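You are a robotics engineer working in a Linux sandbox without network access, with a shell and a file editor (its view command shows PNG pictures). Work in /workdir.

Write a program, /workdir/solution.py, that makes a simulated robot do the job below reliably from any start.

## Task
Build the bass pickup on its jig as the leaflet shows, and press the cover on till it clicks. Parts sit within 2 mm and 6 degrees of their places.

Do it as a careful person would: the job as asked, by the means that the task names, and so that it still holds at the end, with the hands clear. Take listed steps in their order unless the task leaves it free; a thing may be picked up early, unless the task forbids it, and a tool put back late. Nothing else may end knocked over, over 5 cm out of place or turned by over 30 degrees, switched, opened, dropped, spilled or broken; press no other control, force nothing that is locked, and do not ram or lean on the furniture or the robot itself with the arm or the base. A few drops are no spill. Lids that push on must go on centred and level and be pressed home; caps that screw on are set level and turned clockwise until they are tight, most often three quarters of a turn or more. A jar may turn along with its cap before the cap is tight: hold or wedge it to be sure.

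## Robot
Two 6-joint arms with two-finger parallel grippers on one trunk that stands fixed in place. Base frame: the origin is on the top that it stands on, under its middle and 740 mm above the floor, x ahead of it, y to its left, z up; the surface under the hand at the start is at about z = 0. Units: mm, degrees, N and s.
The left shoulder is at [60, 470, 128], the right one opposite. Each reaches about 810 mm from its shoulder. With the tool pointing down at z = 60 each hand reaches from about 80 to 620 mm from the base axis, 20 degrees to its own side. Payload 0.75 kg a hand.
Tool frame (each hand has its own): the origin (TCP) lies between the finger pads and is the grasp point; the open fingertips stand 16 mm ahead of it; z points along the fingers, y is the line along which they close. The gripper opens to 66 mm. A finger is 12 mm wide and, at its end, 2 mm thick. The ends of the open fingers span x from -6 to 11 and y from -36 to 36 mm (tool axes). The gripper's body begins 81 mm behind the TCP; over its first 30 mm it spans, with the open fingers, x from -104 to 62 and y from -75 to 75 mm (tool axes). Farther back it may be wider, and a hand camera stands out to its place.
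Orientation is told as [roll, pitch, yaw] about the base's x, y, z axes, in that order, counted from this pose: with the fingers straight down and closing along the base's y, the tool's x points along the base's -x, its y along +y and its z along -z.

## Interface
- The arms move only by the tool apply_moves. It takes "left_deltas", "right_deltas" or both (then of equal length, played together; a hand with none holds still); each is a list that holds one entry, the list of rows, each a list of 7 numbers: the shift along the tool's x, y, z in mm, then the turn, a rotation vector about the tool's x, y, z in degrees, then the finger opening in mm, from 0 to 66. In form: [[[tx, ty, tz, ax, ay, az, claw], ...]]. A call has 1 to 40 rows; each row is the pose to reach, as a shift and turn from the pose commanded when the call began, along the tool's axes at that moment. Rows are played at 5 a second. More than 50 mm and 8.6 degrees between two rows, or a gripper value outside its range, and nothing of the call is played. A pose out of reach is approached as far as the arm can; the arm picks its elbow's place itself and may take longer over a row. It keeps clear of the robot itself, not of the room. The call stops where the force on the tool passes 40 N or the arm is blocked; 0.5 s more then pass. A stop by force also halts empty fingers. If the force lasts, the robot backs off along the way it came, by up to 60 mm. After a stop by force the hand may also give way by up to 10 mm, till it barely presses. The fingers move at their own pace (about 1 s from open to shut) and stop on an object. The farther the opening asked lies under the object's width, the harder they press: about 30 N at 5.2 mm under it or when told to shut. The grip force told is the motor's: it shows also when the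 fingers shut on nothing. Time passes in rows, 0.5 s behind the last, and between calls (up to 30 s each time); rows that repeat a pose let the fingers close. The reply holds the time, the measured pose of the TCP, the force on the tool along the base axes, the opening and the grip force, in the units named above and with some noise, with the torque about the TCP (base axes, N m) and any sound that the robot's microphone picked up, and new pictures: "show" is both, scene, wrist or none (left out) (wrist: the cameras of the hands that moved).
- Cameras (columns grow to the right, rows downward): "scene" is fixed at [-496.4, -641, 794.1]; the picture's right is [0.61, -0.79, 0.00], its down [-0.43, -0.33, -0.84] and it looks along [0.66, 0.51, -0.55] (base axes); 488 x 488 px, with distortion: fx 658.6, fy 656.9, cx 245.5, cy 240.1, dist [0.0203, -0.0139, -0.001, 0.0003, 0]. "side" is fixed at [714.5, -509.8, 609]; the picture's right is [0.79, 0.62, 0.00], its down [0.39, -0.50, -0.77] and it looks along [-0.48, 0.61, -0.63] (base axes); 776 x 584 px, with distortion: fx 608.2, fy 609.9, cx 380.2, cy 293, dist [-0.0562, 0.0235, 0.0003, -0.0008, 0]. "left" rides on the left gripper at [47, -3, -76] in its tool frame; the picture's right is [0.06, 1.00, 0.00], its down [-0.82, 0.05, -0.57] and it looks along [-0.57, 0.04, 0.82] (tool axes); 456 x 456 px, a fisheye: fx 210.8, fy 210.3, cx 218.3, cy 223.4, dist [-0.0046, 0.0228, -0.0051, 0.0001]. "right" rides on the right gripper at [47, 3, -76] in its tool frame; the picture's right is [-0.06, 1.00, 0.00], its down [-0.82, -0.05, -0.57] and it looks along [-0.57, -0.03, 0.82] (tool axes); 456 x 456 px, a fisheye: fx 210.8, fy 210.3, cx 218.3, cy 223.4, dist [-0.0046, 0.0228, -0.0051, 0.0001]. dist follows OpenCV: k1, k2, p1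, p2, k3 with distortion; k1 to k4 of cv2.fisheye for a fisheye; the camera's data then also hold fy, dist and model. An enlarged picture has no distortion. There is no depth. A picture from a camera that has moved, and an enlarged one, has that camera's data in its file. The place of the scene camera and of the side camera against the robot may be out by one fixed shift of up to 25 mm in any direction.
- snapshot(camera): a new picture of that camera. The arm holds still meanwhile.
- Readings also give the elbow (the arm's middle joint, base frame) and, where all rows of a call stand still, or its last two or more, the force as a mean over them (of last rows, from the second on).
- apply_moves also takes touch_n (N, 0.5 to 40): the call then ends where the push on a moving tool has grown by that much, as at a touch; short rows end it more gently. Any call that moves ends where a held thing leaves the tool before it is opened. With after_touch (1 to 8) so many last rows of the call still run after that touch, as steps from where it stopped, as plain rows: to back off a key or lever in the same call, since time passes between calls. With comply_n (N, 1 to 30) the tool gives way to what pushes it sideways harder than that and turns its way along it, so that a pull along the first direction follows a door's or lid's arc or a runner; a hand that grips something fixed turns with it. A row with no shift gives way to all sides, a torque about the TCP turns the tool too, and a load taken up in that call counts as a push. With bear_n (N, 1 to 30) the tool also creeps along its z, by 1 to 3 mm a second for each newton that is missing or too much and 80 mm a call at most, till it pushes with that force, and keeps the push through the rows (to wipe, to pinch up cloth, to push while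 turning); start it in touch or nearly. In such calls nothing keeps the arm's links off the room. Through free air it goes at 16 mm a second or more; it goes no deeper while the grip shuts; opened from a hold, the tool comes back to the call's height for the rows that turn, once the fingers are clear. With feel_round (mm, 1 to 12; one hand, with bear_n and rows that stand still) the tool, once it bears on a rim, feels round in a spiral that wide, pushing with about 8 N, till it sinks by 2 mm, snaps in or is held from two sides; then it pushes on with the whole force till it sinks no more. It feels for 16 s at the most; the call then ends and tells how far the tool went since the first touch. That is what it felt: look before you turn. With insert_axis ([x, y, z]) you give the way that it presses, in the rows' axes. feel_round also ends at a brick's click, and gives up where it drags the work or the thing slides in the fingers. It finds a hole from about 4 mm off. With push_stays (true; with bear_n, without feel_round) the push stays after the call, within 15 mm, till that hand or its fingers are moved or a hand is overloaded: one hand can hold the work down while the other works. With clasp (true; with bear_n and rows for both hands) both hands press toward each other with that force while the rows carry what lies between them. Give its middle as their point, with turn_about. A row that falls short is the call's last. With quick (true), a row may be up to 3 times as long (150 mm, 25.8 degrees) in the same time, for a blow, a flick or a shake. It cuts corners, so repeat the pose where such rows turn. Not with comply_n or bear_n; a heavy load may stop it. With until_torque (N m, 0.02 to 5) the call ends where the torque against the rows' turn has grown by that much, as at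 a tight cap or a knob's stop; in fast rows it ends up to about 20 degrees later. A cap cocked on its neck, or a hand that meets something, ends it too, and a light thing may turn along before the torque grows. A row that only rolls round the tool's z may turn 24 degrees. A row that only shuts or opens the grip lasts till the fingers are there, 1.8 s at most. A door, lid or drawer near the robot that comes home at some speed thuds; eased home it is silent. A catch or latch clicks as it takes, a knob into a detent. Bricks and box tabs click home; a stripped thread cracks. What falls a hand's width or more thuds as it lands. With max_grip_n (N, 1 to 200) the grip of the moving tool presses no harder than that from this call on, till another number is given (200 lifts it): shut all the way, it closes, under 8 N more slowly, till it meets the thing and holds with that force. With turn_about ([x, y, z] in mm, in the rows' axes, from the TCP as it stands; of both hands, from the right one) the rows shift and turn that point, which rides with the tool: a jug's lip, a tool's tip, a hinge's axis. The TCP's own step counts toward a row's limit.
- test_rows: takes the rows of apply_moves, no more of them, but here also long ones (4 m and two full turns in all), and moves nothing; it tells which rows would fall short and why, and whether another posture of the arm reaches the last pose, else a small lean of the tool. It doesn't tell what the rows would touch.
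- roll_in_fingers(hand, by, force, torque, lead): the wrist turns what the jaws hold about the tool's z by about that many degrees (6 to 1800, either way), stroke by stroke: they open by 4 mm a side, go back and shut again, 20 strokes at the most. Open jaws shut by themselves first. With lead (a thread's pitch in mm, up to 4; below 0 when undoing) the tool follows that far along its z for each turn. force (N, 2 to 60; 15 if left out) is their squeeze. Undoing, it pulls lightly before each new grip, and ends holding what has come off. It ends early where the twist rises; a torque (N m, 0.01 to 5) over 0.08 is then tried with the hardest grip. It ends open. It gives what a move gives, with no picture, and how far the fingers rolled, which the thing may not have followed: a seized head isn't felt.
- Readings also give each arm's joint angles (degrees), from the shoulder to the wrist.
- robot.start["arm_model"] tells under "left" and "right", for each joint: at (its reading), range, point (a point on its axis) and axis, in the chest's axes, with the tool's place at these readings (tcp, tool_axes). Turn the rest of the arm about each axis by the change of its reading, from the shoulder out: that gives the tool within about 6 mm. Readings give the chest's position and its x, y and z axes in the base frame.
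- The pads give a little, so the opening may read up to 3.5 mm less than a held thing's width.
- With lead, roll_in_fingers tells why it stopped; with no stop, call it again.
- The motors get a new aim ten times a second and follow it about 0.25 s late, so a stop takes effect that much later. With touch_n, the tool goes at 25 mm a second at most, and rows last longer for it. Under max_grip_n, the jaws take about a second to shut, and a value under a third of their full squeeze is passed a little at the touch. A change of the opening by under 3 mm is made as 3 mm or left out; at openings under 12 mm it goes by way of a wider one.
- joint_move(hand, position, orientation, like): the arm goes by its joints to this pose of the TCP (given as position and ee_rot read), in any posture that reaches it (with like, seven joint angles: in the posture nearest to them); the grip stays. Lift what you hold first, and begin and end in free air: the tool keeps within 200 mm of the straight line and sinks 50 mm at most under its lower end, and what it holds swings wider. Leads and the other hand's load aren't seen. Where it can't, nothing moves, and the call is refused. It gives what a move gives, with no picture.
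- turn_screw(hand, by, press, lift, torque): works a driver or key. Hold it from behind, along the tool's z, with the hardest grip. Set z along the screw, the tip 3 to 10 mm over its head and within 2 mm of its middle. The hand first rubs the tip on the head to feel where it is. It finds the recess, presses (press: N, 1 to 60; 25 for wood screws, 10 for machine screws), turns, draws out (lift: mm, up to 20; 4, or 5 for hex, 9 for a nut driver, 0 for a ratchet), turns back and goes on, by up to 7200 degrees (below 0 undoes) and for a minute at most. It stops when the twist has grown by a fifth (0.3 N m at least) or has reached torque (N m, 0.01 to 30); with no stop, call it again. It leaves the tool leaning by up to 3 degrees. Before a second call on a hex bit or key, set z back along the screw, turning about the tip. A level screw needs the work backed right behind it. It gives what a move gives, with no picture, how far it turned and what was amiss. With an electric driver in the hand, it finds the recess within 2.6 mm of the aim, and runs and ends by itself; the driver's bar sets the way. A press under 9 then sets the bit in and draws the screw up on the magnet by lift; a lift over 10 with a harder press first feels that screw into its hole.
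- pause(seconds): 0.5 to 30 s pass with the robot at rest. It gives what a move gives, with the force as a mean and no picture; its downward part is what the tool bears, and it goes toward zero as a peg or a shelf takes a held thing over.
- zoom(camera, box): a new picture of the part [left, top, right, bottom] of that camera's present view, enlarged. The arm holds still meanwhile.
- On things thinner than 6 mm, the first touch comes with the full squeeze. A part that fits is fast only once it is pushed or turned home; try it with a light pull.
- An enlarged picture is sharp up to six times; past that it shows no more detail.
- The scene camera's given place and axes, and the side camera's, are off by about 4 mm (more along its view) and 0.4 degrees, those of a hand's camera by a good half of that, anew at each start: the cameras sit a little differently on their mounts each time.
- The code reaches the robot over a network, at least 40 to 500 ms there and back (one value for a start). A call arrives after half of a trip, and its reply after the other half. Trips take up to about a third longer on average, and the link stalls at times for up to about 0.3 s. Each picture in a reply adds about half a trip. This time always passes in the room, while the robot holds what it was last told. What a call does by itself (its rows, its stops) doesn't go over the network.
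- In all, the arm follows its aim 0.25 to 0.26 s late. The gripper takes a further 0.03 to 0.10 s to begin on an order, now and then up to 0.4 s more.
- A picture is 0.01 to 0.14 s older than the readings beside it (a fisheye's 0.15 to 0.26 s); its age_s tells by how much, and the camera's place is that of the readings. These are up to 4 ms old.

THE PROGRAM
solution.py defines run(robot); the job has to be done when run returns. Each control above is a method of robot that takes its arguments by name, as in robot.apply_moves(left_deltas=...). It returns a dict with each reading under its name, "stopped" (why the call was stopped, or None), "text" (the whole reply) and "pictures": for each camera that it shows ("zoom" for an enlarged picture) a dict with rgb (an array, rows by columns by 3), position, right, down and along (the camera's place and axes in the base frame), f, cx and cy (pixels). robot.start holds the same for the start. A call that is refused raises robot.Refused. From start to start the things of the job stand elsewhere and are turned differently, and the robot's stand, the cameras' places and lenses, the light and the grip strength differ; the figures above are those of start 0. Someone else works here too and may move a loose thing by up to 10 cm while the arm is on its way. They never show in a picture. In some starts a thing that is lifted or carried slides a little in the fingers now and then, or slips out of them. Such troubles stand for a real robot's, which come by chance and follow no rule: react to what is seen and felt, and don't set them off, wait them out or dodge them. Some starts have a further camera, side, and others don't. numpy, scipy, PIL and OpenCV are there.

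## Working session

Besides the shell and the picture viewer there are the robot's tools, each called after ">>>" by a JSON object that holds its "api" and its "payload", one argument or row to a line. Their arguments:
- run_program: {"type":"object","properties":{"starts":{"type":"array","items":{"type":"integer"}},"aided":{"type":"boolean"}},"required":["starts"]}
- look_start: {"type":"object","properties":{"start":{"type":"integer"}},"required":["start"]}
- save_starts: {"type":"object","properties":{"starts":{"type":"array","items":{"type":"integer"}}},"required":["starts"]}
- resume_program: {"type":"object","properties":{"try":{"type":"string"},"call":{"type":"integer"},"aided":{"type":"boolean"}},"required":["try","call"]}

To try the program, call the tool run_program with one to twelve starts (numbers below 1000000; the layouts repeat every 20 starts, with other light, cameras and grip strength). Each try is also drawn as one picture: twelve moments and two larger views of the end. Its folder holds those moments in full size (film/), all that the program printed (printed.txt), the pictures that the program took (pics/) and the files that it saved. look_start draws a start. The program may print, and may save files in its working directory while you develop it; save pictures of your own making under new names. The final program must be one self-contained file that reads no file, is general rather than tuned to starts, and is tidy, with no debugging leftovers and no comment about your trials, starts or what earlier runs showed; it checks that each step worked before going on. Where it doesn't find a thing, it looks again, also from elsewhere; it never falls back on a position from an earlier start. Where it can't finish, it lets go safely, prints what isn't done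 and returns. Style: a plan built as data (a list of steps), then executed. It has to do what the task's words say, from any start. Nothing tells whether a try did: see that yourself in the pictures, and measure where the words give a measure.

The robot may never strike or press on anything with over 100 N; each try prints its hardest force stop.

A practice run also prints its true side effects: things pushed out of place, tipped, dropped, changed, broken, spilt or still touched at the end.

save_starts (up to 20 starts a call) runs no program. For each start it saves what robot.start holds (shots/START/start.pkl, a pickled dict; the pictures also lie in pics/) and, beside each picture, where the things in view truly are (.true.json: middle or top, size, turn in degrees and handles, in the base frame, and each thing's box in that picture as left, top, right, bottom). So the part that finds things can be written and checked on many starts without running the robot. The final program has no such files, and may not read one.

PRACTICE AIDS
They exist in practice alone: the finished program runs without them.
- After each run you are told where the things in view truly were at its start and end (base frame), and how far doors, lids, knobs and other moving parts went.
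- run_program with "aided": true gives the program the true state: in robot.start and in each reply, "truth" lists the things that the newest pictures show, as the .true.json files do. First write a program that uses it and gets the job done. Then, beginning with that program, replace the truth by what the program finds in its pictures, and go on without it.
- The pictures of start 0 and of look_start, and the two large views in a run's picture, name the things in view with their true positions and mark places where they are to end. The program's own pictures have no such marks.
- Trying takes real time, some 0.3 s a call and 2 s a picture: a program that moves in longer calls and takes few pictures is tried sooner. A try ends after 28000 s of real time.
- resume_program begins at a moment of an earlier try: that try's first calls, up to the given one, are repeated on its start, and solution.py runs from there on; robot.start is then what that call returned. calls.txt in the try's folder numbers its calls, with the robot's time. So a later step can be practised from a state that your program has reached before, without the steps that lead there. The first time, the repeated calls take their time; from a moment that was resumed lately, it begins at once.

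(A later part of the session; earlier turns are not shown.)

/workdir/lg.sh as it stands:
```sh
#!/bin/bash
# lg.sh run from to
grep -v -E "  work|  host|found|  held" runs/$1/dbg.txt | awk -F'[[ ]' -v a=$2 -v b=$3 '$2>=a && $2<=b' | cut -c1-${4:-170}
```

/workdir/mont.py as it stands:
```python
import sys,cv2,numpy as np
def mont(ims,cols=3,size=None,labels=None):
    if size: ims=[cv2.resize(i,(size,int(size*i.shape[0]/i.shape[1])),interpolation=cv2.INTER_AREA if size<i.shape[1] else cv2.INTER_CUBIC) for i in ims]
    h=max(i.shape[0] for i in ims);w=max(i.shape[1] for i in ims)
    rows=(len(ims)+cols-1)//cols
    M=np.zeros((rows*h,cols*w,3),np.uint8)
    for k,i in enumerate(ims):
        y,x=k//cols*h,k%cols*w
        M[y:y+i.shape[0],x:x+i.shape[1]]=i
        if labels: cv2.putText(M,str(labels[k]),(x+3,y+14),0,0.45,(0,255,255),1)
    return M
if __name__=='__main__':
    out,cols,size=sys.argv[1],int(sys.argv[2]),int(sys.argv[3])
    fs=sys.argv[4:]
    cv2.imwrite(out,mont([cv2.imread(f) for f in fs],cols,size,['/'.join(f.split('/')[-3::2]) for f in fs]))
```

```bash
cd /workdir && export OMP_NUM_THREADS=1; python plan6.py 1 $(seq 0 19) > v/p6a.txt 2>&1 & python plan6.py 2 $(seq 0 19) > v/p6b.txt 2>&1; wait; cat v/p6a.txt v/p6b.txt | awk 'NF>2' | cut -c1-400
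```

```text
8 2 NOPLAN pole [ 179.1  -376.6     4.75] 90
14 2 pole-look[ 204 -324]:r8/0 pole-over[ 204 -324]:r8/0
```

>>> {"api": "run_program", "payload": {
  "starts": [22,26,29,33,48,16,14,19]
}}

```text
start 22: the program ran to its end; ended at 1068 s after 507 calls; force stops 0; side effects: none; picture: runs/021_start22/film.png
truly, at the start (base frame, mm): pickup jig middle [220.0, 40.0, 17.0], turned -90.0 degrees; brass baseplate middle [179.0, 228.0, 26.0], turned -90.0 degrees; ferrite bar middle [239.0, 227.0, 19.0], turned -90.0 degrees; copper coil middle [270.0, -94.0, 21.0], turned -2.0 degrees; copper coil middle [88.0, -78.0, 11.0], turned 95.0 degrees; steel pole middle [150.0, -111.0, 18.0], turned -90.0 degrees; steel pole middle [200.0, -74.0, 12.0], turned -74.0 degrees; steel pole middle [344.0, -141.0, 12.0], turned 124.0 degrees; steel pole middle [150.0, -219.0, 18.0], turned -90.0 degrees; steel pole middle [261.0, -250.0, 12.0], turned 175.0 degrees; steel pole middle [192.0, -147.0, 18.0], turned -90.0 degrees; steel pole middle [192.0, -183.0, 18.0], turned -90.0 degrees; steel pole middle [202.0, -251.0, 12.0], turned -84.0 degrees; pickup cover middle [291.0, 229.0, 19.0], turned -90.0 degrees; pickup leaflet middle [470.0, 39.0, 133.0], turned -88.0 degrees; pole block middle [220.0, -165.0, 7.0], turned -90.0 degrees
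truly, at the end (base frame, mm): pickup jig middle [220.0, 40.0, 17.0], turned -90.0 degrees; brass baseplate middle [220.0, 40.0, 36.0], turned 90.0 degrees; ferrite bar middle [220.0, 41.0, 31.0], turned 90.0 degrees; copper coil middle [208.0, 39.0, 41.0], turned 90.0 degrees; copper coil middle [231.0, 39.0, 41.0], turned -90.0 degrees; steel pole middle [208.0, 30.0, 40.0], turned 138.0 degrees; steel pole middle [208.0, 11.0, 40.0], turned 15.0 degrees; steel pole middle [231.0, 11.0, 40.0], turned 166.0 degrees; steel pole middle [231.0, 30.0, 40.0], turned 151.0 degrees; steel pole middle [231.0, 49.0, 40.0], turned 140.0 degrees; steel pole middle [208.0, 49.0, 40.0], turned 2.0 degrees; steel pole middle [208.0, 68.0, 40.0], turned -26.0 degrees; steel pole middle [231.0, 68.0, 40.0], turned 76.0 degrees; pickup cover middle [220.0, 40.0, 39.0], turned 90.0 degrees; shell board middle [234.0, 227.0, 8.0], turned -90.0 degrees; pole block middle [219.0, -168.0, 7.0], turned -89.0 degrees
coil 2 on its pins: the right arm did not get there: stopped in row 7 (right hand): the held thing left the tool; the commanded pose is now the measured one
The pickup is built and its cover has clicked home.

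start 26: the program ran to its end; ended at 956 s after 476 calls; force stops 0; side effects: none; picture: runs/021_start26/film.png
truly, at the start (base frame, mm): pickup jig middle [267.0, 57.0, 17.0], turned -64.0 degrees; brass baseplate middle [265.0, 240.0, 26.0], turned -90.0 degrees; ferrite bar middle [325.0, 240.0, 19.0], turned -90.0 degrees; copper coil middle [322.0, -93.0, 21.0], turned 8.0 degrees; copper coil middle [451.0, -97.0, 11.0], turned 95.0 degrees; steel pole middle [202.0, -107.0, 12.0], turned -68.0 degrees; steel pole middle [189.0, -143.0, 5.0], turned 74.0 degrees; steel pole middle [250.0, -183.0, 18.0], turned -90.0 degrees; steel pole middle [414.0, -257.0, 12.0], turned -169.0 degrees; steel pole middle [292.0, -183.0, 18.0], turned 155.0 degrees; steel pole middle [292.0, -147.0, 18.0], turned -90.0 degrees; steel pole middle [287.0, -250.0, 12.0], turned -48.0 degrees; steel pole middle [292.0, -219.0, 18.0], turned -90.0 degrees; pickup cover middle [393.0, 240.0, 19.0], turned -90.0 degrees; pickup leaflet middle [577.0, 80.0, 133.0], turned -91.0 degrees; shell board middle [320.0, 240.0, 8.0], turned -90.0 degrees
truly, at the end (base frame, mm): pickup jig middle [267.0, 57.0, 17.0], turned -64.0 degrees; brass baseplate middle [267.0, 57.0, 36.0], turned 116.0 degrees; ferrite bar middle [268.0, 56.0, 31.0], turned -64.0 degrees; copper coil middle [257.0, 52.0, 41.0], turned 116.0 degrees; copper coil middle [278.0, 62.0, 41.0], turned 116.0 degrees; steel pole middle [290.0, 36.0, 40.0], turned -21.0 degrees; steel pole middle [274.0, 71.0, 40.0], turned -169.0 degrees; steel pole middle [270.0, 26.0, 40.0], turned -29.0 degrees; steel pole middle [245.0, 78.0, 40.0], turned -108.0 degrees; steel pole middle [265.0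, 87.0, 40.0], turned -136.0 degrees; steel pole middle [282.0, 53.0, 40.0], turned -33.0 degrees; steel pole middle [253.0, 61.0, 40.0], turned -78.0 degrees; steel pole middle [261.0, 43.0, 40.0], turned -29.0 degrees; pickup cover middle [267.0, 57.0, 39.0], turned 116.0 degrees; shell board middle [320.0, 240.0, 8.0], turned -90.0 degrees; pole block middle [320.0, -166.0, 7.0], turned -90.0 degrees
The pickup is built and its cover has clicked home.

start 29: the program ran to its end; ended at 1377 s after 671 calls; force stops 0; side effects: none; picture: runs/021_start29/film.png
truly, at the start (base frame, mm): pickup jig middle [287.0, 39.0, 17.0], turned -168.0 degrees; brass baseplate middle [206.0, 229.0, 26.0], turned -91.0 degrees; ferrite bar middle [266.0, 228.0, 19.0], turned -91.0 degrees; copper coil middle [326.0, -119.0, 21.0], turned 163.0 degrees; copper coil middle [377.0, -209.0, 21.0], turned 76.0 degrees; steel pole middle [178.0, -72.0, 12.0], turned -104.0 degrees; steel pole middle [392.0, -76.0, 12.0], turned 178.0 degrees; steel pole middle [144.0, -226.0, 12.0], turned -6.0 degrees; steel pole middle [162.0, -252.0, 12.0], turned -3.0 degrees; steel pole middle [242.0, -111.0, 18.0], turned -90.0 degrees; steel pole middle [219.0, -247.0, 12.0], turned 151.0 degrees; steel pole middle [252.0, -262.0, 5.0], turned -4.0 degrees; steel pole middle [242.0, -219.0, 18.0], turned -90.0 degrees; pickup cover middle [351.0, 304.0, 17.0], turned -101.0 degrees; pickup leaflet middle [533.0, 28.0, 133.0], turned -90.0 degrees; pole block middle [270.0, -165.0, 7.0], turned -90.0 degrees
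truly, at the end (base frame, mm): pickup jig middle [287.0, 39.0, 17.0], turned -168.0 degrees; brass baseplate middle [287.0, 39.0, 36.0], turned -168.0 degrees; ferrite bar middle [287.0, 39.0, 31.0], turned -168.0 degrees; copper coil middle [284.0, 49.0, 41.0], turned 12.0 degrees; copper coil middle [290.0, 27.0, 41.0], turned 12.0 degrees; steel pole middle [257.0, 44.0, 40.0], turned -3.0 degrees; steel pole middle [275.0, 48.0, 40.0], turned -143.0 degrees; steel pole middle [280.0, 25.0, 40.0], turned -123.0 degrees; steel pole middle [318.0, 33.0, 40.0], turned -145.0 degrees; steel pole middle [294.0, 52.0, 40.0], turned -48.0 degrees; steel pole middle [262.0, 21.0, 40.0], turned 106.0 degrees; steel pole middle [299.0, 29.0, 40.0], turned -33.0 degrees; steel pole middle [312.0, 56.0, 40.0], turned -18.0 degrees; pickup cover middle [287.0, 39.0, 39.0], turned -168.0 degrees; shell board middle [261.0, 228.0, 8.0], turned -90.0 degrees; pole block middle [270.0, -165.0, 7.0], turned -90.0 degrees
ferrite bar between the lugs: the ferrite bar does not go onto its seat
pole 2 in coil 2: the pole is not where it was seen
pole 2 in coil 2: the pole is not where it was seen
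The pickup is built and its cover has clicked home.

start 33: the program ran to its end; ended at 873 s after 463 calls; force stops 0; side effects: none; picture: runs/021_start33/film.png
truly, at the start (base frame, mm): pickup jig middle [228.0, -20.0, 17.0], turned -135.0 degrees; brass baseplate middle [225.0, 178.0, 26.0], turned -82.0 degrees; ferrite bar middle [284.0, 186.0, 19.0], turned -82.0 degrees; copper coil middle [298.0, -215.0, 21.0], turned -90.0 degrees; copper coil middle [353.0, -215.0, 21.0], turned -90.0 degrees; steel pole middle [153.0, -180.0, 12.0], turned 15.0 degrees; steel pole middle [359.0, -295.0, 12.0], turned 58.0 degrees; steel pole middle [395.0, -164.0, 12.0], turned 74.0 degrees; steel pole middle [395.0, -255.0, 12.0], turned -136.0 degrees; steel pole middle [242.0, -161.0, 18.0], turned -90.0 degrees; steel pole middle [242.0, -197.0, 18.0], turned -90.0 degrees; steel pole middle [280.0, -315.0, 5.0], turned -6.0 degrees; steel pole middle [242.0, -269.0, 18.0], turned -90.0 degrees; pickup cover middle [351.0, 195.0, 19.0], turned -82.0 degrees; pickup leaflet middle [526.0, -37.0, 133.0], turned -90.0 degrees; shell board middle [279.0, 185.0, 8.0], turned -82.0 degrees
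truly, at the end (base frame, mm): pickup jig middle [228.0, -20.0, 17.0], turned -135.0 degrees; brass baseplate middle [228.0, -20.0, 36.0], turned 45.0 degrees; ferrite bar middle [227.0, -21.0, 31.0], turned -135.0 degrees; copper coil middle [220.0, -13.0, 41.0], turned -135.0 degrees; copper coil middle [236.0, -29.0, 41.0], turned -135.0 degrees; steel pole middle [243.0, -22.0, 40.0], turned 58.0 degrees; steel pole middle [240.0, 7.0, 40.0], turned 13.0 degrees; steel pole middle [257.0, -9.0, 40.0], turned -30.0 degrees; steel pole middle [213.0, -19.0, 40.0], turned 120.0 degrees; steel pole middle [216.0, -49.0, 40.0], turned -42.0 degrees; steel pole middle [230.0, -35.0, 40.0], turned -43.0 degrees; steel pole middle [227.0, -6.0, 40.0], turned 94.0 degrees; steel pole middle [200.0, -32.0, 40.0], turned -42.0 degrees; pickup cover middle [228.0, -20.0, 39.0], turned -135.0 degrees; pole block middle [270.0, -215.0, 7.0], turned -90.0 degrees; shell board middle [279.0, 185.0, 8.0], turned -82.0 degrees
The pickup is built and its cover has clicked home.

start 48: the program ran to its end; ended at 786 s after 424 calls; force stops 0; side effects: none; picture: runs/021_start48/film.png
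truly, at the start (base frame, mm): pickup jig middle [295.0, -14.0, 17.0], turned 110.0 degrees; brass baseplate middle [215.0, 190.0, 26.0], turned -90.0 degrees; ferrite bar middle [275.0, 190.0, 19.0], turned -90.0 degrees; copper coil middle [329.0, -193.0, 21.0], turned -118.0 degrees; copper coil middle [364.0, -298.0, 18.0], turned -134.0 degrees; steel pole middle [150.0, -133.0, 12.0], turned 12.0 degrees; steel pole middle [248.0, -132.0, 12.0], turned -81.0 degrees; steel pole middle [389.0, -152.0, 12.0], turned -9.0 degrees; steel pole middle [185.0, -117.0, 5.0], turned 18.0 degrees; steel pole middle [242.0, -161.0, 18.0], turned -90.0 degrees; steel pole middle [242.0, -197.0, 18.0], turned -90.0 degrees; steel pole middle [235.0, -312.0, 5.0], turned 179.0 degrees; steel pole middle [284.0, -302.0, 12.0], turned 96.0 degrees; pickup cover middle [351.0, 149.0, 19.0], turned 84.0 degrees; pole block middle [270.0, -215.0, 7.0], turned -90.0 degrees; shell board middle [270.0, 190.0, 8.0], turned -90.0 degrees
truly, at the end (base frame, mm): pickup jig middle [295.0, -14.0, 17.0], turned 110.0 degrees; brass baseplate middle [295.0, -14.0, 36.0], turned -70.0 degrees; ferrite bar middle [296.0, -11.0, 34.0], turned 106.0 degrees; copper coil middle [284.0, -18.0, 44.0], turned -70.0 degrees; copper coil middle [364.0, -298.0, 18.0], turned -134.0 degrees; steel pole middle [150.0, -133.0, 12.0], turned 12.0 degrees; steel pole middle [248.0, -132.0, 12.0], turned -81.0 degrees; steel pole middle [389.0, -152.0, 12.0], turned -9.0 degrees; steel pole middle [185.0, -117.0, 5.0], turned 18.0 degrees; steel pole middle [242.0, -161.0, 18.0], turned -90.0 degrees; steel pole middle [242.0, -197.0, 18.0], turned -91.0 degrees; steel pole middle [235.0, -312.0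, 5.0], turned 179.0 degrees; steel pole middle [284.0, -302.0, 12.0], turned 96.0 degrees; pickup cover middle [351.0, 149.0, 19.0], turned 84.0 degrees; pole block middle [270.0, -215.0, 7.0], turned -90.0 degrees; shell board middle [270.0, 190.0, 8.0], turned -90.0 degrees
coil 1 on its pins: the coil is not where it was seen
coil 1 on its pins: the coil does not lie on its seat
coil 1 on its pins: the coil does not lie on its seat
coil 1 on its pins: the coil does not lie on its seat
coil 1 on its pins: the coil does not lie on its seat
coil 1 on its pins: the coil does not lie on its seat
Not done: coil 1 on its pins; coil 2 on its pins; pole 1 in coil 1; pole 2 in coil 1; pole 3 in coil 1; pole 4 in coil 1; pole 1 in coil 2; pole 2 in coil 2; pole 3 in coil 2; pole 4 in coil 2; cover over the coils; pressing the cover home

start 16: the program ran to its end; ended at 848 s after 438 calls; force stops 0; side effects: none; picture: runs/021_start16/film.png
truly, at the start (base frame, mm): pickup jig middle [237.0, 42.0, 17.0], turned 53.0 degrees; brass baseplate middle [264.0, 244.0, 26.0], turned -88.0 degrees; ferrite bar middle [324.0, 246.0, 19.0], turned -88.0 degrees; copper coil middle [348.0, -165.0, 21.0], turned -90.0 degrees; copper coil middle [403.0, -165.0, 21.0], turned -90.0 degrees; steel pole middle [252.0, -80.0, 12.0], turned -176.0 degrees; steel pole middle [422.0, -256.0, 12.0], turned -170.0 degrees; steel pole middle [198.0, -81.0, 12.0], turned 53.0 degrees; steel pole middle [250.0, -219.0, 18.0], turned -90.0 degrees; steel pole middle [284.0, -251.0, 12.0], turned 96.0 degrees; steel pole middle [292.0, -147.0, 18.0], turned -90.0 degrees; steel pole middle [292.0, -183.0, 18.0], turned -90.0 degrees; steel pole middle [347.0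, -251.0, 12.0], turned -14.0 degrees; pickup cover middle [393.0, 289.0, 19.0], turned 137.0 degrees; pole block middle [320.0, -165.0, 7.0], turned -90.0 degrees; shell board middle [319.0, 246.0, 8.0], turned -88.0 degrees
truly, at the end (base frame, mm): pickup jig middle [237.0, 42.0, 17.0], turned 53.0 degrees; brass baseplate middle [237.0, 42.0, 36.0], turned -127.0 degrees; ferrite bar middle [238.0, 42.0, 31.0], turned -127.0 degrees; copper coil middle [228.0, 48.0, 41.0], turned -127.0 degrees; copper coil middle [246.0, 34.0, 41.0], turned 53.0 degrees; steel pole middle [230.0, 12.0, 40.0], turned -55.0 degrees; steel pole middle [245.0, 72.0, 40.0], turned -112.0 degrees; steel pole middle [241.0, 27.0, 40.0], turned -22.0 degrees; steel pole middle [211.0, 26.0, 40.0], turned -156.0 degrees; steel pole middle [222.0, 41.0, 40.0], turned 98.0 degrees; steel pole middle [252.0, 42.0, 40.0], turned -6.0 degrees; steel pole middle [263.0, 57.0, 40.0], turned -36.0 degrees; steel pole middle [234.0, 56.0, 40.0], turned 8.0 degrees; pickup cover middle [237.0, 42.0, 39.0], turned -127.0 degrees; shell board middle [319.0, 246.0, 8.0], turned -88.0 degrees; pole block middle [319.0, -166.0, 7.0], turned -90.0 degrees
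The pickup is built and its cover has clicked home.

start 14: the program ran to its end; ended at 1047 s after 473 calls; force stops 0; side effects: none; picture: runs/021_start14/film.png
truly, at the start (base frame, mm): pickup jig middle [275.0, 25.0, 17.0], turned -98.0 degrees; brass baseplate middle [270.0, 232.0, 26.0], turned -95.0 degrees; ferrite bar middle [330.0, 227.0, 19.0], turned -95.0 degrees; copper coil middle [348.0, -165.0, 21.0], turned -90.0 degrees; copper coil middle [409.0, -220.0, 21.0], turned 132.0 degrees; steel pole middle [198.0, -194.0, 12.0], turned 44.0 degrees; steel pole middle [208.0, -246.0, 12.0], turned 21.0 degrees; steel pole middle [193.0, -98.0, 12.0], turned 99.0 degrees; steel pole middle [250.0, -219.0, 18.0], turned -90.0 degrees; steel pole middle [292.0, -111.0, 18.0], turned -90.0 degrees; steel pole middle [308.0, -253.0, 12.0], turned -83.0 degrees; steel pole middle [292.0, -183.0, 18.0], turned -90.0 degrees; steel pole middle [259.0, -263.0, 5.0], turned -5.0 degrees; pickup cover middle [409.0, 275.0, 19.0], turned -108.0 degrees; pickup leaflet middle [574.0, 112.0, 133.0], turned -88.0 degrees; pole block middle [320.0, -165.0, 7.0], turned -90.0 degrees
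truly, at the end (base frame, mm): pickup jig middle [275.0, 25.0, 17.0], turned -98.0 degrees; brass baseplate middle [275.0, 25.0, 36.0], turned -98.0 degrees; ferrite bar middle [275.0, 25.0, 31.0], turned -98.0 degrees; copper coil middle [264.0, 26.0, 41.0], turned -98.0 degrees; copper coil middle [287.0, 23.0, 41.0], turned 82.0 degrees; steel pole middle [291.0, 51.0, 40.0], turned 128.0 degrees; steel pole middle [263.0, 17.0, 40.0], turned 64.0 degrees; steel pole middle [285.0, 14.0, 40.0], turned -169.0 degrees; steel pole middle [260.0, -2.0, 40.0], turned 85.0 degrees; steel pole middle [283.0, -5.0, 40.0], turned 114.0 degrees; steel pole middle [265.0, 36.0, 40.0], turned -79.0 degrees; steel pole middle [288.0, 32.0, 40.0], turned -35.0 degrees; steel pole middle [267.0, 55.0, 40.0], turned -51.0 degrees; pickup cover middle [275.0, 25.0, 39.0], turned -98.0 degrees; shell board middle [325.0, 227.0, 8.0], turned -95.0 degrees; pole block middle [320.0, -165.0, 7.0], turned -90.0 degrees
The pickup is built and its cover has clicked home.

start 19: the program ran to its end; ended at 845 s after 370 calls; force stops 0; side effects: pu left is still touched; picture: runs/021_start19/film.png
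truly, at the start (base frame, mm): pickup jig middle [220.0, 40.0, 17.0], turned -90.0 degrees; brass baseplate middle [165.0, 238.0, 26.0], turned -93.0 degrees; ferrite bar middle [225.0, 234.0, 19.0], turned -93.0 degrees; copper coil middle [253.0, -139.0, 21.0], turned -70.0 degrees; copper coil middle [303.0, -165.0, 21.0], turned -90.0 degrees; steel pole middle [94.0, -220.0, 12.0], turned -92.0 degrees; steel pole middle [339.0, -215.0, 12.0], turned -95.0 degrees; steel pole middle [104.0, -80.0, 12.0], turned 146.0 degrees; steel pole middle [99.0, -250.0, 12.0], turned 98.0 degrees; steel pole middle [192.0, -111.0, 18.0], turned -90.0 degrees; steel pole middle [237.0, -261.0, 5.0], turned -170.0 degrees; steel pole middle [192.0, -183.0, 18.0], turned -90.0 degrees; steel pole middle [192.0, -219.0, 18.0], turned -90.0 degrees; pickup cover middle [293.0, 230.0, 19.0], turned -93.0 degrees; pickup leaflet middle [451.0, 99.0, 133.0], turned -91.0 degrees; pole block middle [220.0, -165.0, 7.0], turned -90.0 degrees
truly, at the end (base frame, mm): pickup jig middle [220.0, 40.0, 17.0], turned -90.0 degrees; brass baseplate middle [220.0, 40.0, 36.0], turned 90.0 degrees; ferrite bar middle [220.0, 41.0, 31.0], turned 90.0 degrees; copper coil middle [208.0, 39.0, 41.0], turned -90.0 degrees; copper coil middle [232.0, 40.0, 41.0], turned -90.0 degrees; steel pole middle [94.0, -220.0, 12.0], turned -92.0 degrees; steel pole middle [339.0, -215.0, 12.0], turned -95.0 degrees; steel pole middle [208.0, 30.0, 40.0], turned 48.0 degrees; steel pole middle [99.0, -250.0, 12.0], turned 98.0 degrees; steel pole middle [208.0, 11.0, 40.0], turned 0.0 degrees; steel pole middle [237.0, -261.0, 5.0], turned -170.0 degrees; steel pole middle [192.0, -183.0, 18.0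], turned -90.0 degrees; steel pole middle [192.0, -219.0, 18.0], turned -90.0 degrees; pickup cover middle [437.0, 397.0, 11.0], turned -88.0 degrees; shell board middle [295.0, 364.0, 39.0], turned -30.0 degrees; pickup leaflet middle [459.0, 99.0, 133.0], turned -92.0 degrees
coil 2 on its pins: the coil is not where it was seen
pole 3 in coil 1: the pole cannot be made out in the fingers
pole 3 in coil 1: the pole cannot be made out in the fingers
pole 3 in coil 1: the pole cannot be made out in the fingers
pole 3 in coil 1: the pole cannot be made out in the fingers
pole 3 in coil 1: the pole cannot be made out in the fingers
pole 3 in coil 1: the pole cannot be made out in the fingers
taking the hands clear: the pole cannot be made out in the fingers
taking the hands clear: the pole cannot be made out in the fingers
taking the hands clear: the pole cannot be made out in the fingers
taking the hands clear: the pole cannot be made out in the fingers
taking the hands clear: the pole cannot be made out in the fingers
taking the hands clear: the pole cannot be made out in the fingers
Not done: pole 3 in coil 1; pole 4 in coil 1; pole 1 in coil 2; pole 2 in coil 2; pole 3 in coil 2; pole 4 in coil 2; cover over the coils; pressing the cover home
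```

View /workdir/runs/021_start19/film.png

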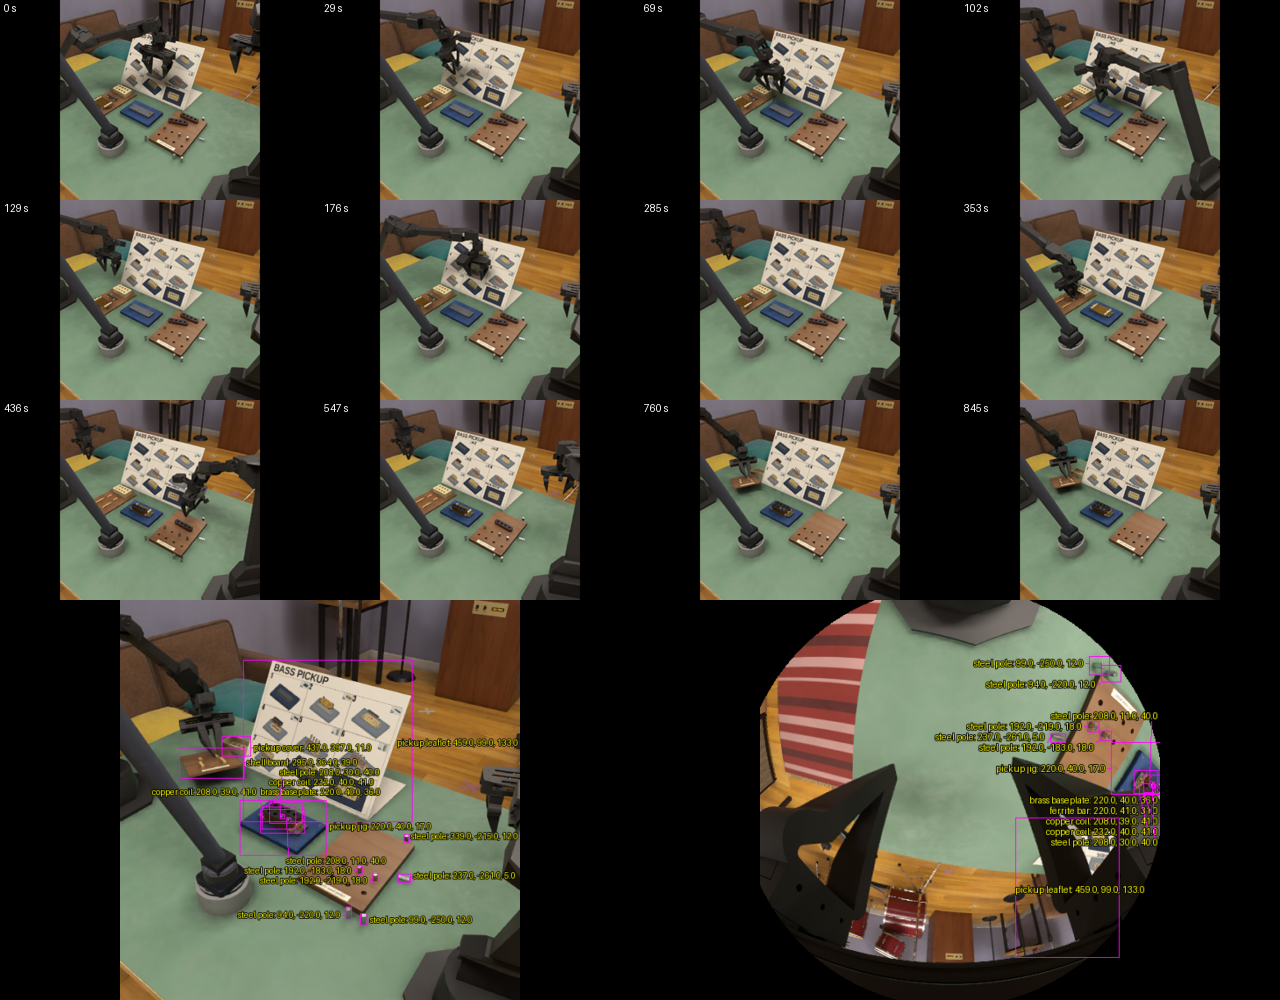

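```bash
cd /workdir && ./lg.sh 021_start19 165 372 175 | head -110
```

```text
[165 398s] measure coil 0.89 [ 0.25  0.51  0.49  0.01 -0.33  0.26]
[169 406s] at grasp [ 0.24  0.1   0.48  0.02  0.16 -0.12]
[170 408s] closed 21.4 [-0.2   0.04  0.24  0.03 -0.03 -0.01]
[171 411s] cross right 16.29 0
[174 414s] sight [-0.94  2.41 32.16  0.3  -0.27  0.53] F [-3.4 -9.7 -1.7]
[176 418s] sight [-0.3  -0.09 16.05 -0.09 -0.11 -0.18] F [0.1 1.5 3.5]
[178 420s] sight [-0.37 -0.05  6.5   0.11 -0.12 -0.37] F [0.5 3.5 2.3]
[178 420s] IN coil
[178 420s] release 0.5
[184 431s] CHECK coil 0.78 [-0.25  0.22 -0.33  0.07  0.51 -0.04]
[184 431s] DONE coil 1 on its pins
[184 431s] PLAN coil right cost 1.5 final True tool [  0.    0.   -7.5   0.  -10.    0. ] open 32 from [ 313.17 -166.85   20.16] to [243.    38.44  34.68]
[186 436s] measure coil 0.33 [ 14.79 -15.47   1.7  -15.59  -1.98   0.65]
[186 436s] SETBACK coil 2 on its pins the coil is not where it was seen
[194 454s] cross left 13.92 0
[198 462s] cross left 12.98 0
[210 481s] cross left 9.26 0
[212 485s] cross left 10.43 0
[222 515s] cross right 13.73 0
[246 556s] PLAN coil right cost 1.5 final True tool [  0.    0.   -7.5   0.  -10.    0. ] open 32 from [ 257.55 -170.22   19.62] to [243.    38.44  34.68]
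[248 578s] measure coil 0.89 [-0.14  0.56  0.56  0.86  0.54  0.25]
[252 586s] at grasp [ 0.75 -0.37 -0.07 -0.14 -0.02 -0.25]
[253 588s] closed 21.4 [ 0.99 -0.17 -0.4  -0.13  0.17 -0.26]
[254 591s] cross right 15.0 0
[257 594s] sight [-2.96  0.09 29.97  0.05 -0.36  0.2 ] F [-2.3 -4.7 -1.4]
[261 601s] sight [-0.74 -0.37 16.25 -0.13  0.03  0.15] F [-2.5 -6.4 -2.7]
[263 604s] sight [-0.27  0.16  6.99 -0.07  0.05 -0.23] F [-1.9 -4.4  1.6]
[263 604s] IN coil
[263 604s] release 7.5
[269 615s] CHECK coil 0.84 [ 0.42 -0.18 -0.25  0.11  0.69 -0.02]
[269 615s] DONE coil 2 on its pins
[269 615s] PLAN pole right cost 0.0 final True tool [  0.   0. -15.   0.   0.   0.] open 19.5 from [ 203.  -111.    17.5] to [219.91   9.54  27.97]
[271 621s] measure pole 0.76 [-0.2   0.19  0.17 -0.02 -0.11 -0.  ]
[274 627s] at grasp [ 0.44 -0.06 -0.77  0.13  0.18  0.24]
[275 630s] closed 7.9 [ 0.64 -0.26  0.23  0.13  0.18  0.24]
[276 632s] cross right 14.0 0
[279 637s] sight [-1.89 -1.26 35.7  -0.37 -0.54 -0.6 ] F [0.5 0.4 0. ]
[281 641s] sight [-1.94  0.05 23.22  0.38  1.02  0.07] F [-1.7 -4.3  1.6]
[283 643s] sight [-2.54  0.14 24.65  0.18  1.27 -0.01] F [ 3.3  8.9 -0.3]
[285 645s] sight [ 0.88  0.41 22.55 -0.65 -2.16 -0.04] F [ 3.1 13.5 -0.8]
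[287 648s] sight [-0.05  0.03 14.92 -0.11 -0.14 -0.06] F [ -4.6 -10.9  -1.7]
[287 648s] IN pole
[287 648s] release 12.0
[293 659s] CHECK pole 0.75 [-0.03  0.01  0.13 -0.13  0.01  0.  ]
[293 659s] DONE pole 1 in coil 1
[293 659s] PLAN pole right cost 1.04 final True tool [  0.   0. -15.   0.   0.   0.] open 19.5 from [115.  -80.   11.5] to [219.45  30.16  27.72]
[295 668s] measure pole 0.69 [-0.26  1.06  0.12 -0.12 -0.04 -0.  ]
[298 673s] at grasp [ 0.09 -0.39 -0.12  0.11  0.03  0.07]
[299 676s] closed 7.9 [-0.43  0.09  0.09  0.   -0.16 -0.13]
[300 678s] cross right 12.14 0
[304 690s] sight [ 0.21  0.64 35.38 -0.38  0.26 -0.19] F [-0.3 -0.9  0. ]
[307 695s] sight [-0.84  0.9  22.23  0.09  0.2  -0.1 ] F [-0.6 -0.9  1.4]
[309 698s] sight [-1.17  0.37 15.56  0.09  1.69 -0.57] F [0.6 2.9 3. ]
[309 698s] IN pole
[309 698s] release 12.0
[315 709s] CHECK pole 0.72 [ 0.06  0.01  0.56 -0.17  0.18 -0.  ]
[315 709s] DONE pole 2 in coil 1
[315 709s] PLAN pole left cost 52.46 final False tool [  0.   0. -15.   0. -50.   0.] open 19.5 from [236.   212.    12.75] to [330. 360.   0.]
[318 727s] measure pole 0.56 [-0.25  0.16 -0.28  4.03 -0.06 -0.01]
[322 736s] at grasp [ 0.03 -0.02  0.25  0.05  0.13 -0.07]
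[323 739s] closed 7.3 [-0.02 -0.3   0.21  0.25  0.14 -0.08]
[326 748s] SETBACK pole 3 in coil 1 the pole cannot be made out in the fingers
[330 757s] SETBACK pole 3 in coil 1 the pole cannot be made out in the fingers
[334 766s] SETBACK pole 3 in coil 1 the pole cannot be made out in the fingers
[338 774s] SETBACK pole 3 in coil 1 the pole cannot be made out in the fingers
[342 783s] SETBACK pole 3 in coil 1 the pole cannot be made out in the fingers
[346 792s] SETBACK pole 3 in coil 1 the pole cannot be made out in the fingers
[350 801s] SETBACK taking the hands clear the pole cannot be made out in the fingers
[354 810s] SETBACK taking the hands clear the pole cannot be made out in the fingers
[358 818s] SETBACK taking the hands clear the pole cannot be made out in the fingers
[362 827s] SETBACK taking the hands clear the pole cannot be made out in the fingers
[366 836s] SETBACK taking the hands clear the pole cannot be made out in the fingers
[370 845s] SETBACK taking the hands clear the pole cannot be made out in the fingers
```

```bash
cd /workdir && grep "found pole" runs/021_start19/dbg.txt | grep -v block | cut -c1-100; python mont.py v/a.png 2 680 runs/021_start19/o0318_measure.jpg runs/021_start19/o0326_badheld.jpg; grep -E "found pole [0-9]" runs/021_start29/dbg.txt | cut -c1-100; grep "measure pole" runs/021_start29/dbg.txt | cut -c1-100
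```

```text
[107 252s] found pole 0.58 [115.  -79.   11.5] 0.0 True
[107 252s] found pole 0.57 [ 108.  -249.    11.5] 0.0 True
[107 252s] found pole 0.57 [ 202.  -183.    17.5] 0.0 True
[107 252s] found pole 0.55 [ 202.  -219.    17.5] 0.0 True
[107 252s] found pole 0.52 [ 248.   -262.      4.75] 90.0 True
[107 252s] found pole 0.45 [ 203.  -111.    17.5] 0.0 True
[107 252s] found pole 0.43 [ 104.  -219.    11.5] 0.0 True
[107 252s] found pole 0.42 [ 349.  -218.    11.5] 0.0 True
[107 252s] found pole 0.17 [ 129.  -195.    17.5] 0.0 False
[107 252s] found pole 0.14 [247.  208.   19.5] 0.0 False
[107 252s] found pole 0.13 [243.   128.     4.75] 90.0 False
[246 556s] found pole 0.59 [ 203.  -111.    17.5] 0.0 True
[246 556s] found pole 0.58 [ 202.  -183.    17.5] 0.0 True
[246 556s] found pole 0.57 [ 202.  -219.    17.5] 0.0 True
[246 556s] found pole 0.57 [ 108.  -249.    11.5] 0.0 True
[246 556s] found pole 0.56 [115.  -80.   11.5] 0.0 True
[246 556s] found pole 0.52 [ 247.   -262.      4.75] 90.0 True
[246 556s] found pole 0.52 [ 104.  -219.    11.5] 0.0 True
[246 556s] found pole 0.51 [236.   212.    12.75] 90.0 True
[246 556s] found pole 0.49 [195.   265.    12.75] 90.0 False
[246 556s] found pole 0.49 [239.   256.    12.75] 90.0 False
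[246 556s] found pole 0.48 [188.   265.    12.75] 90.0 False
[246 556s] found pole 0.47 [163.   267.    12.75] 90.0 False
[246 556s] found pole 0.46 [191.   208.    12.75] 90.0 False
[246 556s] found pole 0.45 [177.   266.    12.75] 90.0 False
[246 556s] found pole 0.45 [176.   210.    12.75] 90.0 False
[246 556s] found pole 0.44 [159.   211.    12.75] 90.0 False
[246 556s] found pole 0.4 [ 349.  -217.    11.5] 0.0 False
[246 556s] found pole 0.17 [238.   128.     4.75] 90.0 False
[246 556s] found pole 0.14 [194.  206.   19.5] 0.0 False
[246 556s] found pole 0.13 [ 125.   -139.     18.75] 90.0 False
[111 211s] found pole 0.58 [ 242.  -113.    17.5] 0.0 True
[111 211s] found pole 0.57 [ 219.  -248.    11.5] 0.0 True
[111 211s] found pole 0.57 [178.  -73.   11.5] 0.0 True
[111 211s] found pole 0.52 [ 242.  -220.    17.5] 0.0 True
[111 211s] found pole 0.51 [392.  -78.   11.5] 0.0 True
[111 211s] found pole 0.51 [ 253.   -263.      4.75] 90.0 True
[111 211s] found pole 0.49 [ 162.  -253.    11.5] 0.0 True
[111 211s] found pole 0.47 [ 144.  -227.    11.5] 0.0 True
[111 211s] found pole 0.15 [162.  209.   19.5] 0.0 False
[111 211s] found pole 0.15 [162.  249.   19.5] 0.0 False
[111 211s] found pole 0.12 [ 174.   -139.     18.75] 90.0 False
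[455 902s] found pole 0.48 [ 162.  -253.    11.5] 0.0 True
[455 902s] found pole 0.46 [ 144.  -227.    11.5] 0.0 True
[455 902s] found pole 0.25 [202.   200.    12.75] 90.0 True
[455 902s] found pole 0.53 [ 253.   -263.      4.75] 90.0 False
[455 902s] found pole 0.19 [222.   200.    12.75] 90.0 False
[455 902s] found pole 0.18 [455.   240.     4.75] 90.0 False
[455 902s] found pole 0.12 [273.  243.   19.5] 0.0 False
[455 902s] found pole 0.12 [266.   205.    12.75] 90.0 False
[535 1058s] found pole 0.64 [ 144.  -227.    11.5] 0.0 True
[535 1058s] found pole 0.58 [ 162.  -253.    11.5] 0.0 True
[535 1058s] found pole 0.51 [ 253.   -264.      4.75] 90.0 True
[535 1058s] found pole 0.16 [38.   19.    4.75] 90.0 False
[535 1058s] found pole 0.16 [36.   27.    4.75] 90.0 False
[535 1058s] found pole 0.16 [ 35.   -14.     4.75] 90.0 False
[535 1058s] found pole 0.15 [38.   -3.    4.75] 90.0 False
[535 1058s] found pole 0.15 [39.    8.    4.75] 90.0 False
[535 1058s] found pole 0.15 [ 165.   -139.     18.75] 90.0 False
[535 1058s] found pole 0.13 [267.   206.    12.75] 90.0 False
[535 1058s] found pole 0.12 [267.   249.    12.75] 90.0 False
[272 567s] measure pole 0.64 [-0.2   1.15  0.17 -0.02 -0.19  0.  ]
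[299 618s] measure pole 0.65 [ 0.99  0.38  0.33 -0.06 -0.03  0.  ]
[328 669s] measure pole 0.75 [ 0.42  0.55 -0.21 -0.12  0.05  0.  ]
[351 712s] measure pole 0.73 [-0.29 -0.09 -0.02 -0.11  0.03 -0.  ]
[373 750s] measure pole 0.67 [-0.    0.58 -0.14 -0.14 -0.09  0.  ]
[396 800s] measure pole 0.4 [-0.02 -6.94 -3.43 -3.29  0.04 -0.  ]
[458 923s] measure pole 0.28 [ 0.05  0.42 -5.38  0.07  0.02 -0.  ]
[537 1082s] measure pole 0.64 [ 0.31  0.57 -0.32 -0.05 -0.07 -0.  ]
[562 1142s] measure pole 0.64 [-0.84 -1.43 -0.05 -3.41  0.23  0.  ]
[579 1181s] measure pole 0.6 [ 0.82  2.63  1.9  -0.14  0.22 -0.01]
[599 1234s] measure pole 0.67 [ 0.32 -1.94  0.62 -0.19  0.28  0.  ]
[621 1276s] measure pole 0.68 [-0.42  1.08 -0.2   0.08  0.02  0.  ]
```

View /workdir/v/a.png

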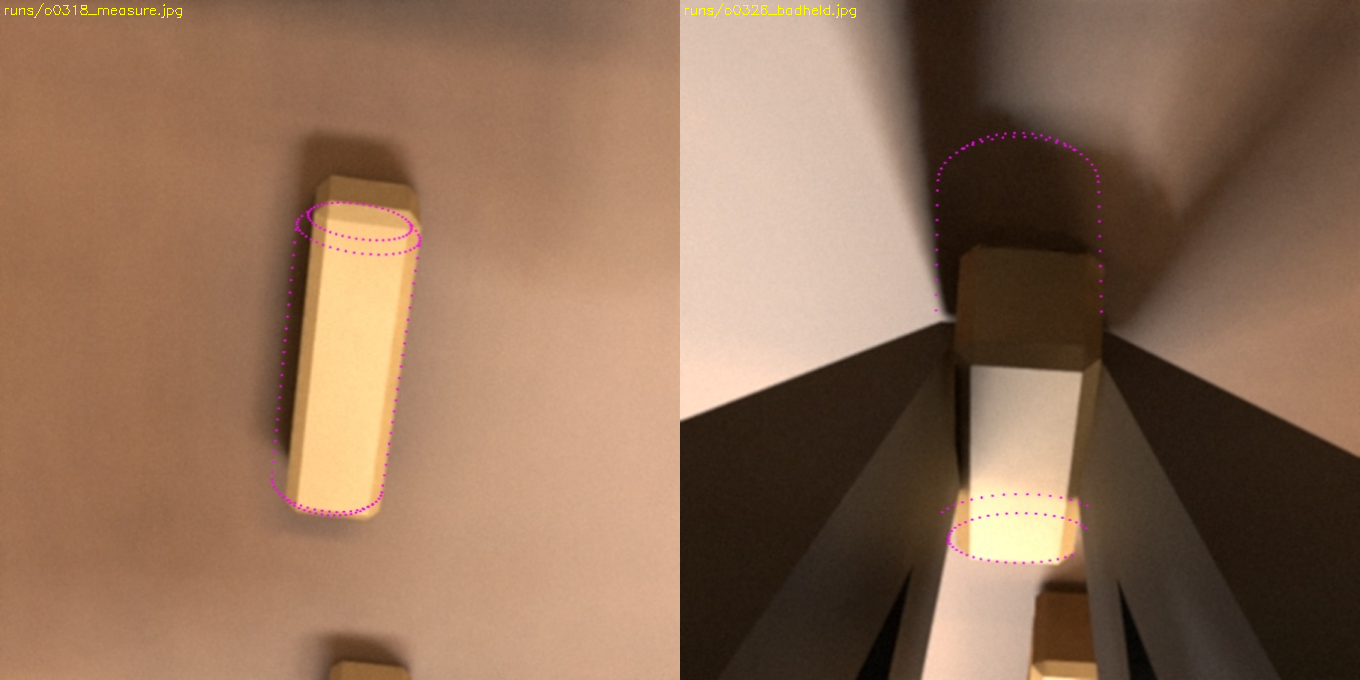

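```bash
cd /workdir && ./lg.sh 021_start48 128 200 150; echo; ./lg.sh 021_start29 128 240 130; python mont.py v/a.png 3 450 runs/021_start29/o0396_measure.jpg runs/021_start29/o0458_measure.jpg runs/021_start29/o0562_measure.jpg $(ls runs/021_start48/o01[3-7]*_{sight,check}.jpg | sort | tail -n +3 | head -6)
```

```text
[133 277s] CHECK baseplate 0.78 [ 0.2  -0.11  0.24 -0.01 -0.23  0.27]
[133 277s] DONE baseplate on the jig
[133 277s] PLAN ferrite bar left cost 1.5 final True tool [  0.    0.   -1.5   0.  -10.    0. ] open 22 from [264.49 189.97  19.21] to [285.11 -13.14 
[135 284s] measure ferrite bar 0.77 [ 1.6  -0.6  -3.68  0.5  -2.82  1.16]
[139 291s] at grasp [-0.06  0.44 -0.74  0.1  -0.06 -0.08]
[140 294s] closed 10.8 [-0.26  0.52 -0.68  0.2  -0.06 -0.09]
[144 302s] sight [-1.3   0.68 26.89  0.07 -0.54  0.62] F [ 1.  -2.3  2.9]
[146 305s] sight [-1.19  0.72  6.46  0.08 -0.03  0.53] F [ 0.5 -0.8  3.2]
[148 307s] sight [-1.8   0.35  0.14  0.18  0.21 -0.22] F [-5.   9.9  5.9]
[148 307s] IN ferrite bar
[148 307s] release 0.0
[154 317s] CHECK ferrite bar 0.71 [-0.95 -0.36  0.29  0.    0.01 -0.57]
[154 317s] DONE ferrite bar between the lugs
[154 317s] PLAN coil right cost 0.0 final True tool [ 0.   0.  -7.5  0.   0.   0. ] open 32 from [ 319.75 -192.09   19.91] to [274.38 -17.03  34.51]
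[157 327s] measure coil 0.1 [-11.91  23.81   3.7   15.78  17.1    2.21]
[157 327s] SETBACK coil 1 on its pins the coil is not where it was seen
[165 344s] cross left 14.98 0
[169 350s] cross left 8.47 0
[181 367s] cross left 9.18 0
[183 371s] cross left 8.16 0
[192 396s] cross right 12.97 2
[194 401s] cross right 9.51 0

[132 277s] CHECK baseplate 0.72 [-0.41 -0.33  0.72  0.12  0.26  0.03]
[132 277s] DONE baseplate on the jig
[132 277s] PLAN ferrite bar left cost 0.0 final True tool [ 0.   0.  -1.5  0.   0.   0. ] open 22 from [266.27 227.19  18.01] to [
[134 282s] measure ferrite bar 0.79 [-0.05 -0.5  -3.39 -1.11 -5.92  0.32]
[138 289s] at grasp [-0.34 -0.21 -0.49 -0.22 -0.06  0.03]
[139 291s] closed 10.8 [-0.46 -0.5  -0.25  0.16 -0.16 -0.17]
[143 298s] sight [ 0.19  0.37 30.54  0.23  5.29  0.42] F [-0.8  1.6  2.3]
[145 301s] sight [-1.18 -0.23  7.23 -0.07  0.65  0.02] F [1.5 0.2 3. ]
[147 303s] sight [-0.99 -1.07  3.12 -0.21 -0.26  0.04] F [ 0.   1.7 10.2]
[149 310s] sight [-1.05 -0.77  3.18  0.39 -0.08 -0.09] F [-5.   8.9  1.8]
[151 317s] sight [-0.98 -0.37  3.22 -0.21 -0.19 -0.13] F [ 1.6 -6.   9.2]
[153 325s] sight [-1.06 -0.22  3.24 -0.17  0.04 -0.08] F [-0.5 -0.9  6.4]
[155 326s] sight [-0.56 -0.24  6.93  0.16 -0.25 -0.05] F [ 0.7 -3.1 -4.8]
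[157 328s] sight [-0.06 -0.73  3.34 -0.25 -0.32 -0.25] F [-0.6 -0.7 10.9]
[159 336s] sight [-0.09 -0.67  3.36 -0.14 -0.11  0.19] F [-0.8  1.8  3.2]
[161 343s] sight [-0.11 -0.63  3.42 -0.05 -0.    0.17] F [-1.8  4.1  1.6]
[163 350s] sight [-0.08 -0.56  3.36 -0.02 -0.11  0.1 ] F [-1.5  4.5  4.2]
[166 353s] sight [ 1.62 -0.99  7.21 -0.23 -0.12  0.07] F [  5.6 -11.   -2.3]
[170 357s] sight [-1.06 -0.84  6.82 -0.12  0.41 -0.17] F [ 0.9 -1.6  0.3]
[172 360s] sight [-1.2  -0.77  3.36 -0.35 -0.28  0.12] F [-2.3  5.6  8.6]
[174 367s] sight [-1.25 -0.25  3.33 -0.1   0.07 -0.21] F [-1.4  1.2  1. ]
[176 374s] sight [-1.22 -0.09  3.32  0.19 -0.03  0.05] F [ 2.1 -4.4  7.2]
[178 381s] sight [-1.23 -0.13  3.3   0.2   0.24 -0.16] F [-4.   7.5  3.7]
[181 384s] sight [-0.81 -0.45  6.07  0.05  0.02 -0.22] F [ 0.9 -3.9 -2.1]
[183 387s] sight [-0.17 -1.79  3.39 -0.43 -0.06 -0.05] F [ 2.4 -3.7 12.6]
[185 394s] sight [-0.22 -0.61  3.36 -0.13  0.03 -0.28] F [-0.7  3.1  1.2]
[187 401s] sight [-0.2  -0.16  3.34 -0.2   0.04 -0.02] F [ 0.1 -0.1  3.8]
[189 408s] sight [-0.18 -0.22  3.3   0.23  0.01 -0.11] F [-1.6  3.3  4.6]
[189 408s] SETBACK ferrite bar between the lugs the ferrite bar does not go onto its seat
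[198 427s] PLAN ferrite bar left cost 6.0 final True tool [ 0.   0.  -1.5  0.   0.   0. ] open 22 from [210. 120.   3.] to [287.38
[200 429s] measure ferrite bar 0.83 [ 0.09 -2.67 -0.   -0.    0.02 -0.18]
[203 434s] at grasp [-0.03  0.61  0.13 -0.26  0.13 -0.06]
[204 436s] closed 10.8 [-0.14  0.7   0.52 -0.26  0.23 -0.06]
[208 441s] sight [-1.84 -0.1  27.26 -0.26 -0.32 -0.03] F [ 1.3 -1.5  3.6]
[211 445s] sight [-0.62 -0.96  7.68 -0.04  0.34 -0.16] F [-2.1  4.4  0.2]
[213 447s] sight [ 0.03 -1.74  2.16 -0.31 -0.18  0.06] F [ 1.3 -3.   7.4]
[215 454s] sight [ 0.64 -0.12 -0.3   0.58  0.18  0.38] F [ 2.5 -2.7  1.2]
[215 454s] IN ferrite bar
[215 454s] release 0.0
[221 464s] CHECK ferrite bar 0.84 [-0.06  0.37 -0.21 -0.    0.02  0.07]
[221 464s] DONE ferrite bar between the lugs
[221 464s] PLAN coil right cost 4.24 final True tool [  0.    0.   -7.5   0.  -20.    0. ] open 32 from [ 326.34 -120.44   20.1 ] 
[224 477s] measure coil 0.85 [ 0.89  0.22  0.43 -0.13 -0.09 -0.01]
[229 485s] at grasp [-0.52 -0.16 -0.31 -0.09 -0.07 -0.25]
[230 487s] closed 21.5 [-0.14 -0.46 -0.24  0.07  0.13 -0.06]
[234 496s] sight [-3.85 -0.06 28.36  0.12 -0.48  0.07] F [0.2 2.1 3. ]
[238 502s] sight [-0.34  0.04 16.84  0.07  0.75  0.03] F [ -4.2 -10.4  -2.8]
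[240 504s] sight [-0.32 -0.35  5.64 -0.55  0.47  0.02] F [0.6 2.6 2. ]
[240 504s] IN coil
[240 504s] release 0.5
```

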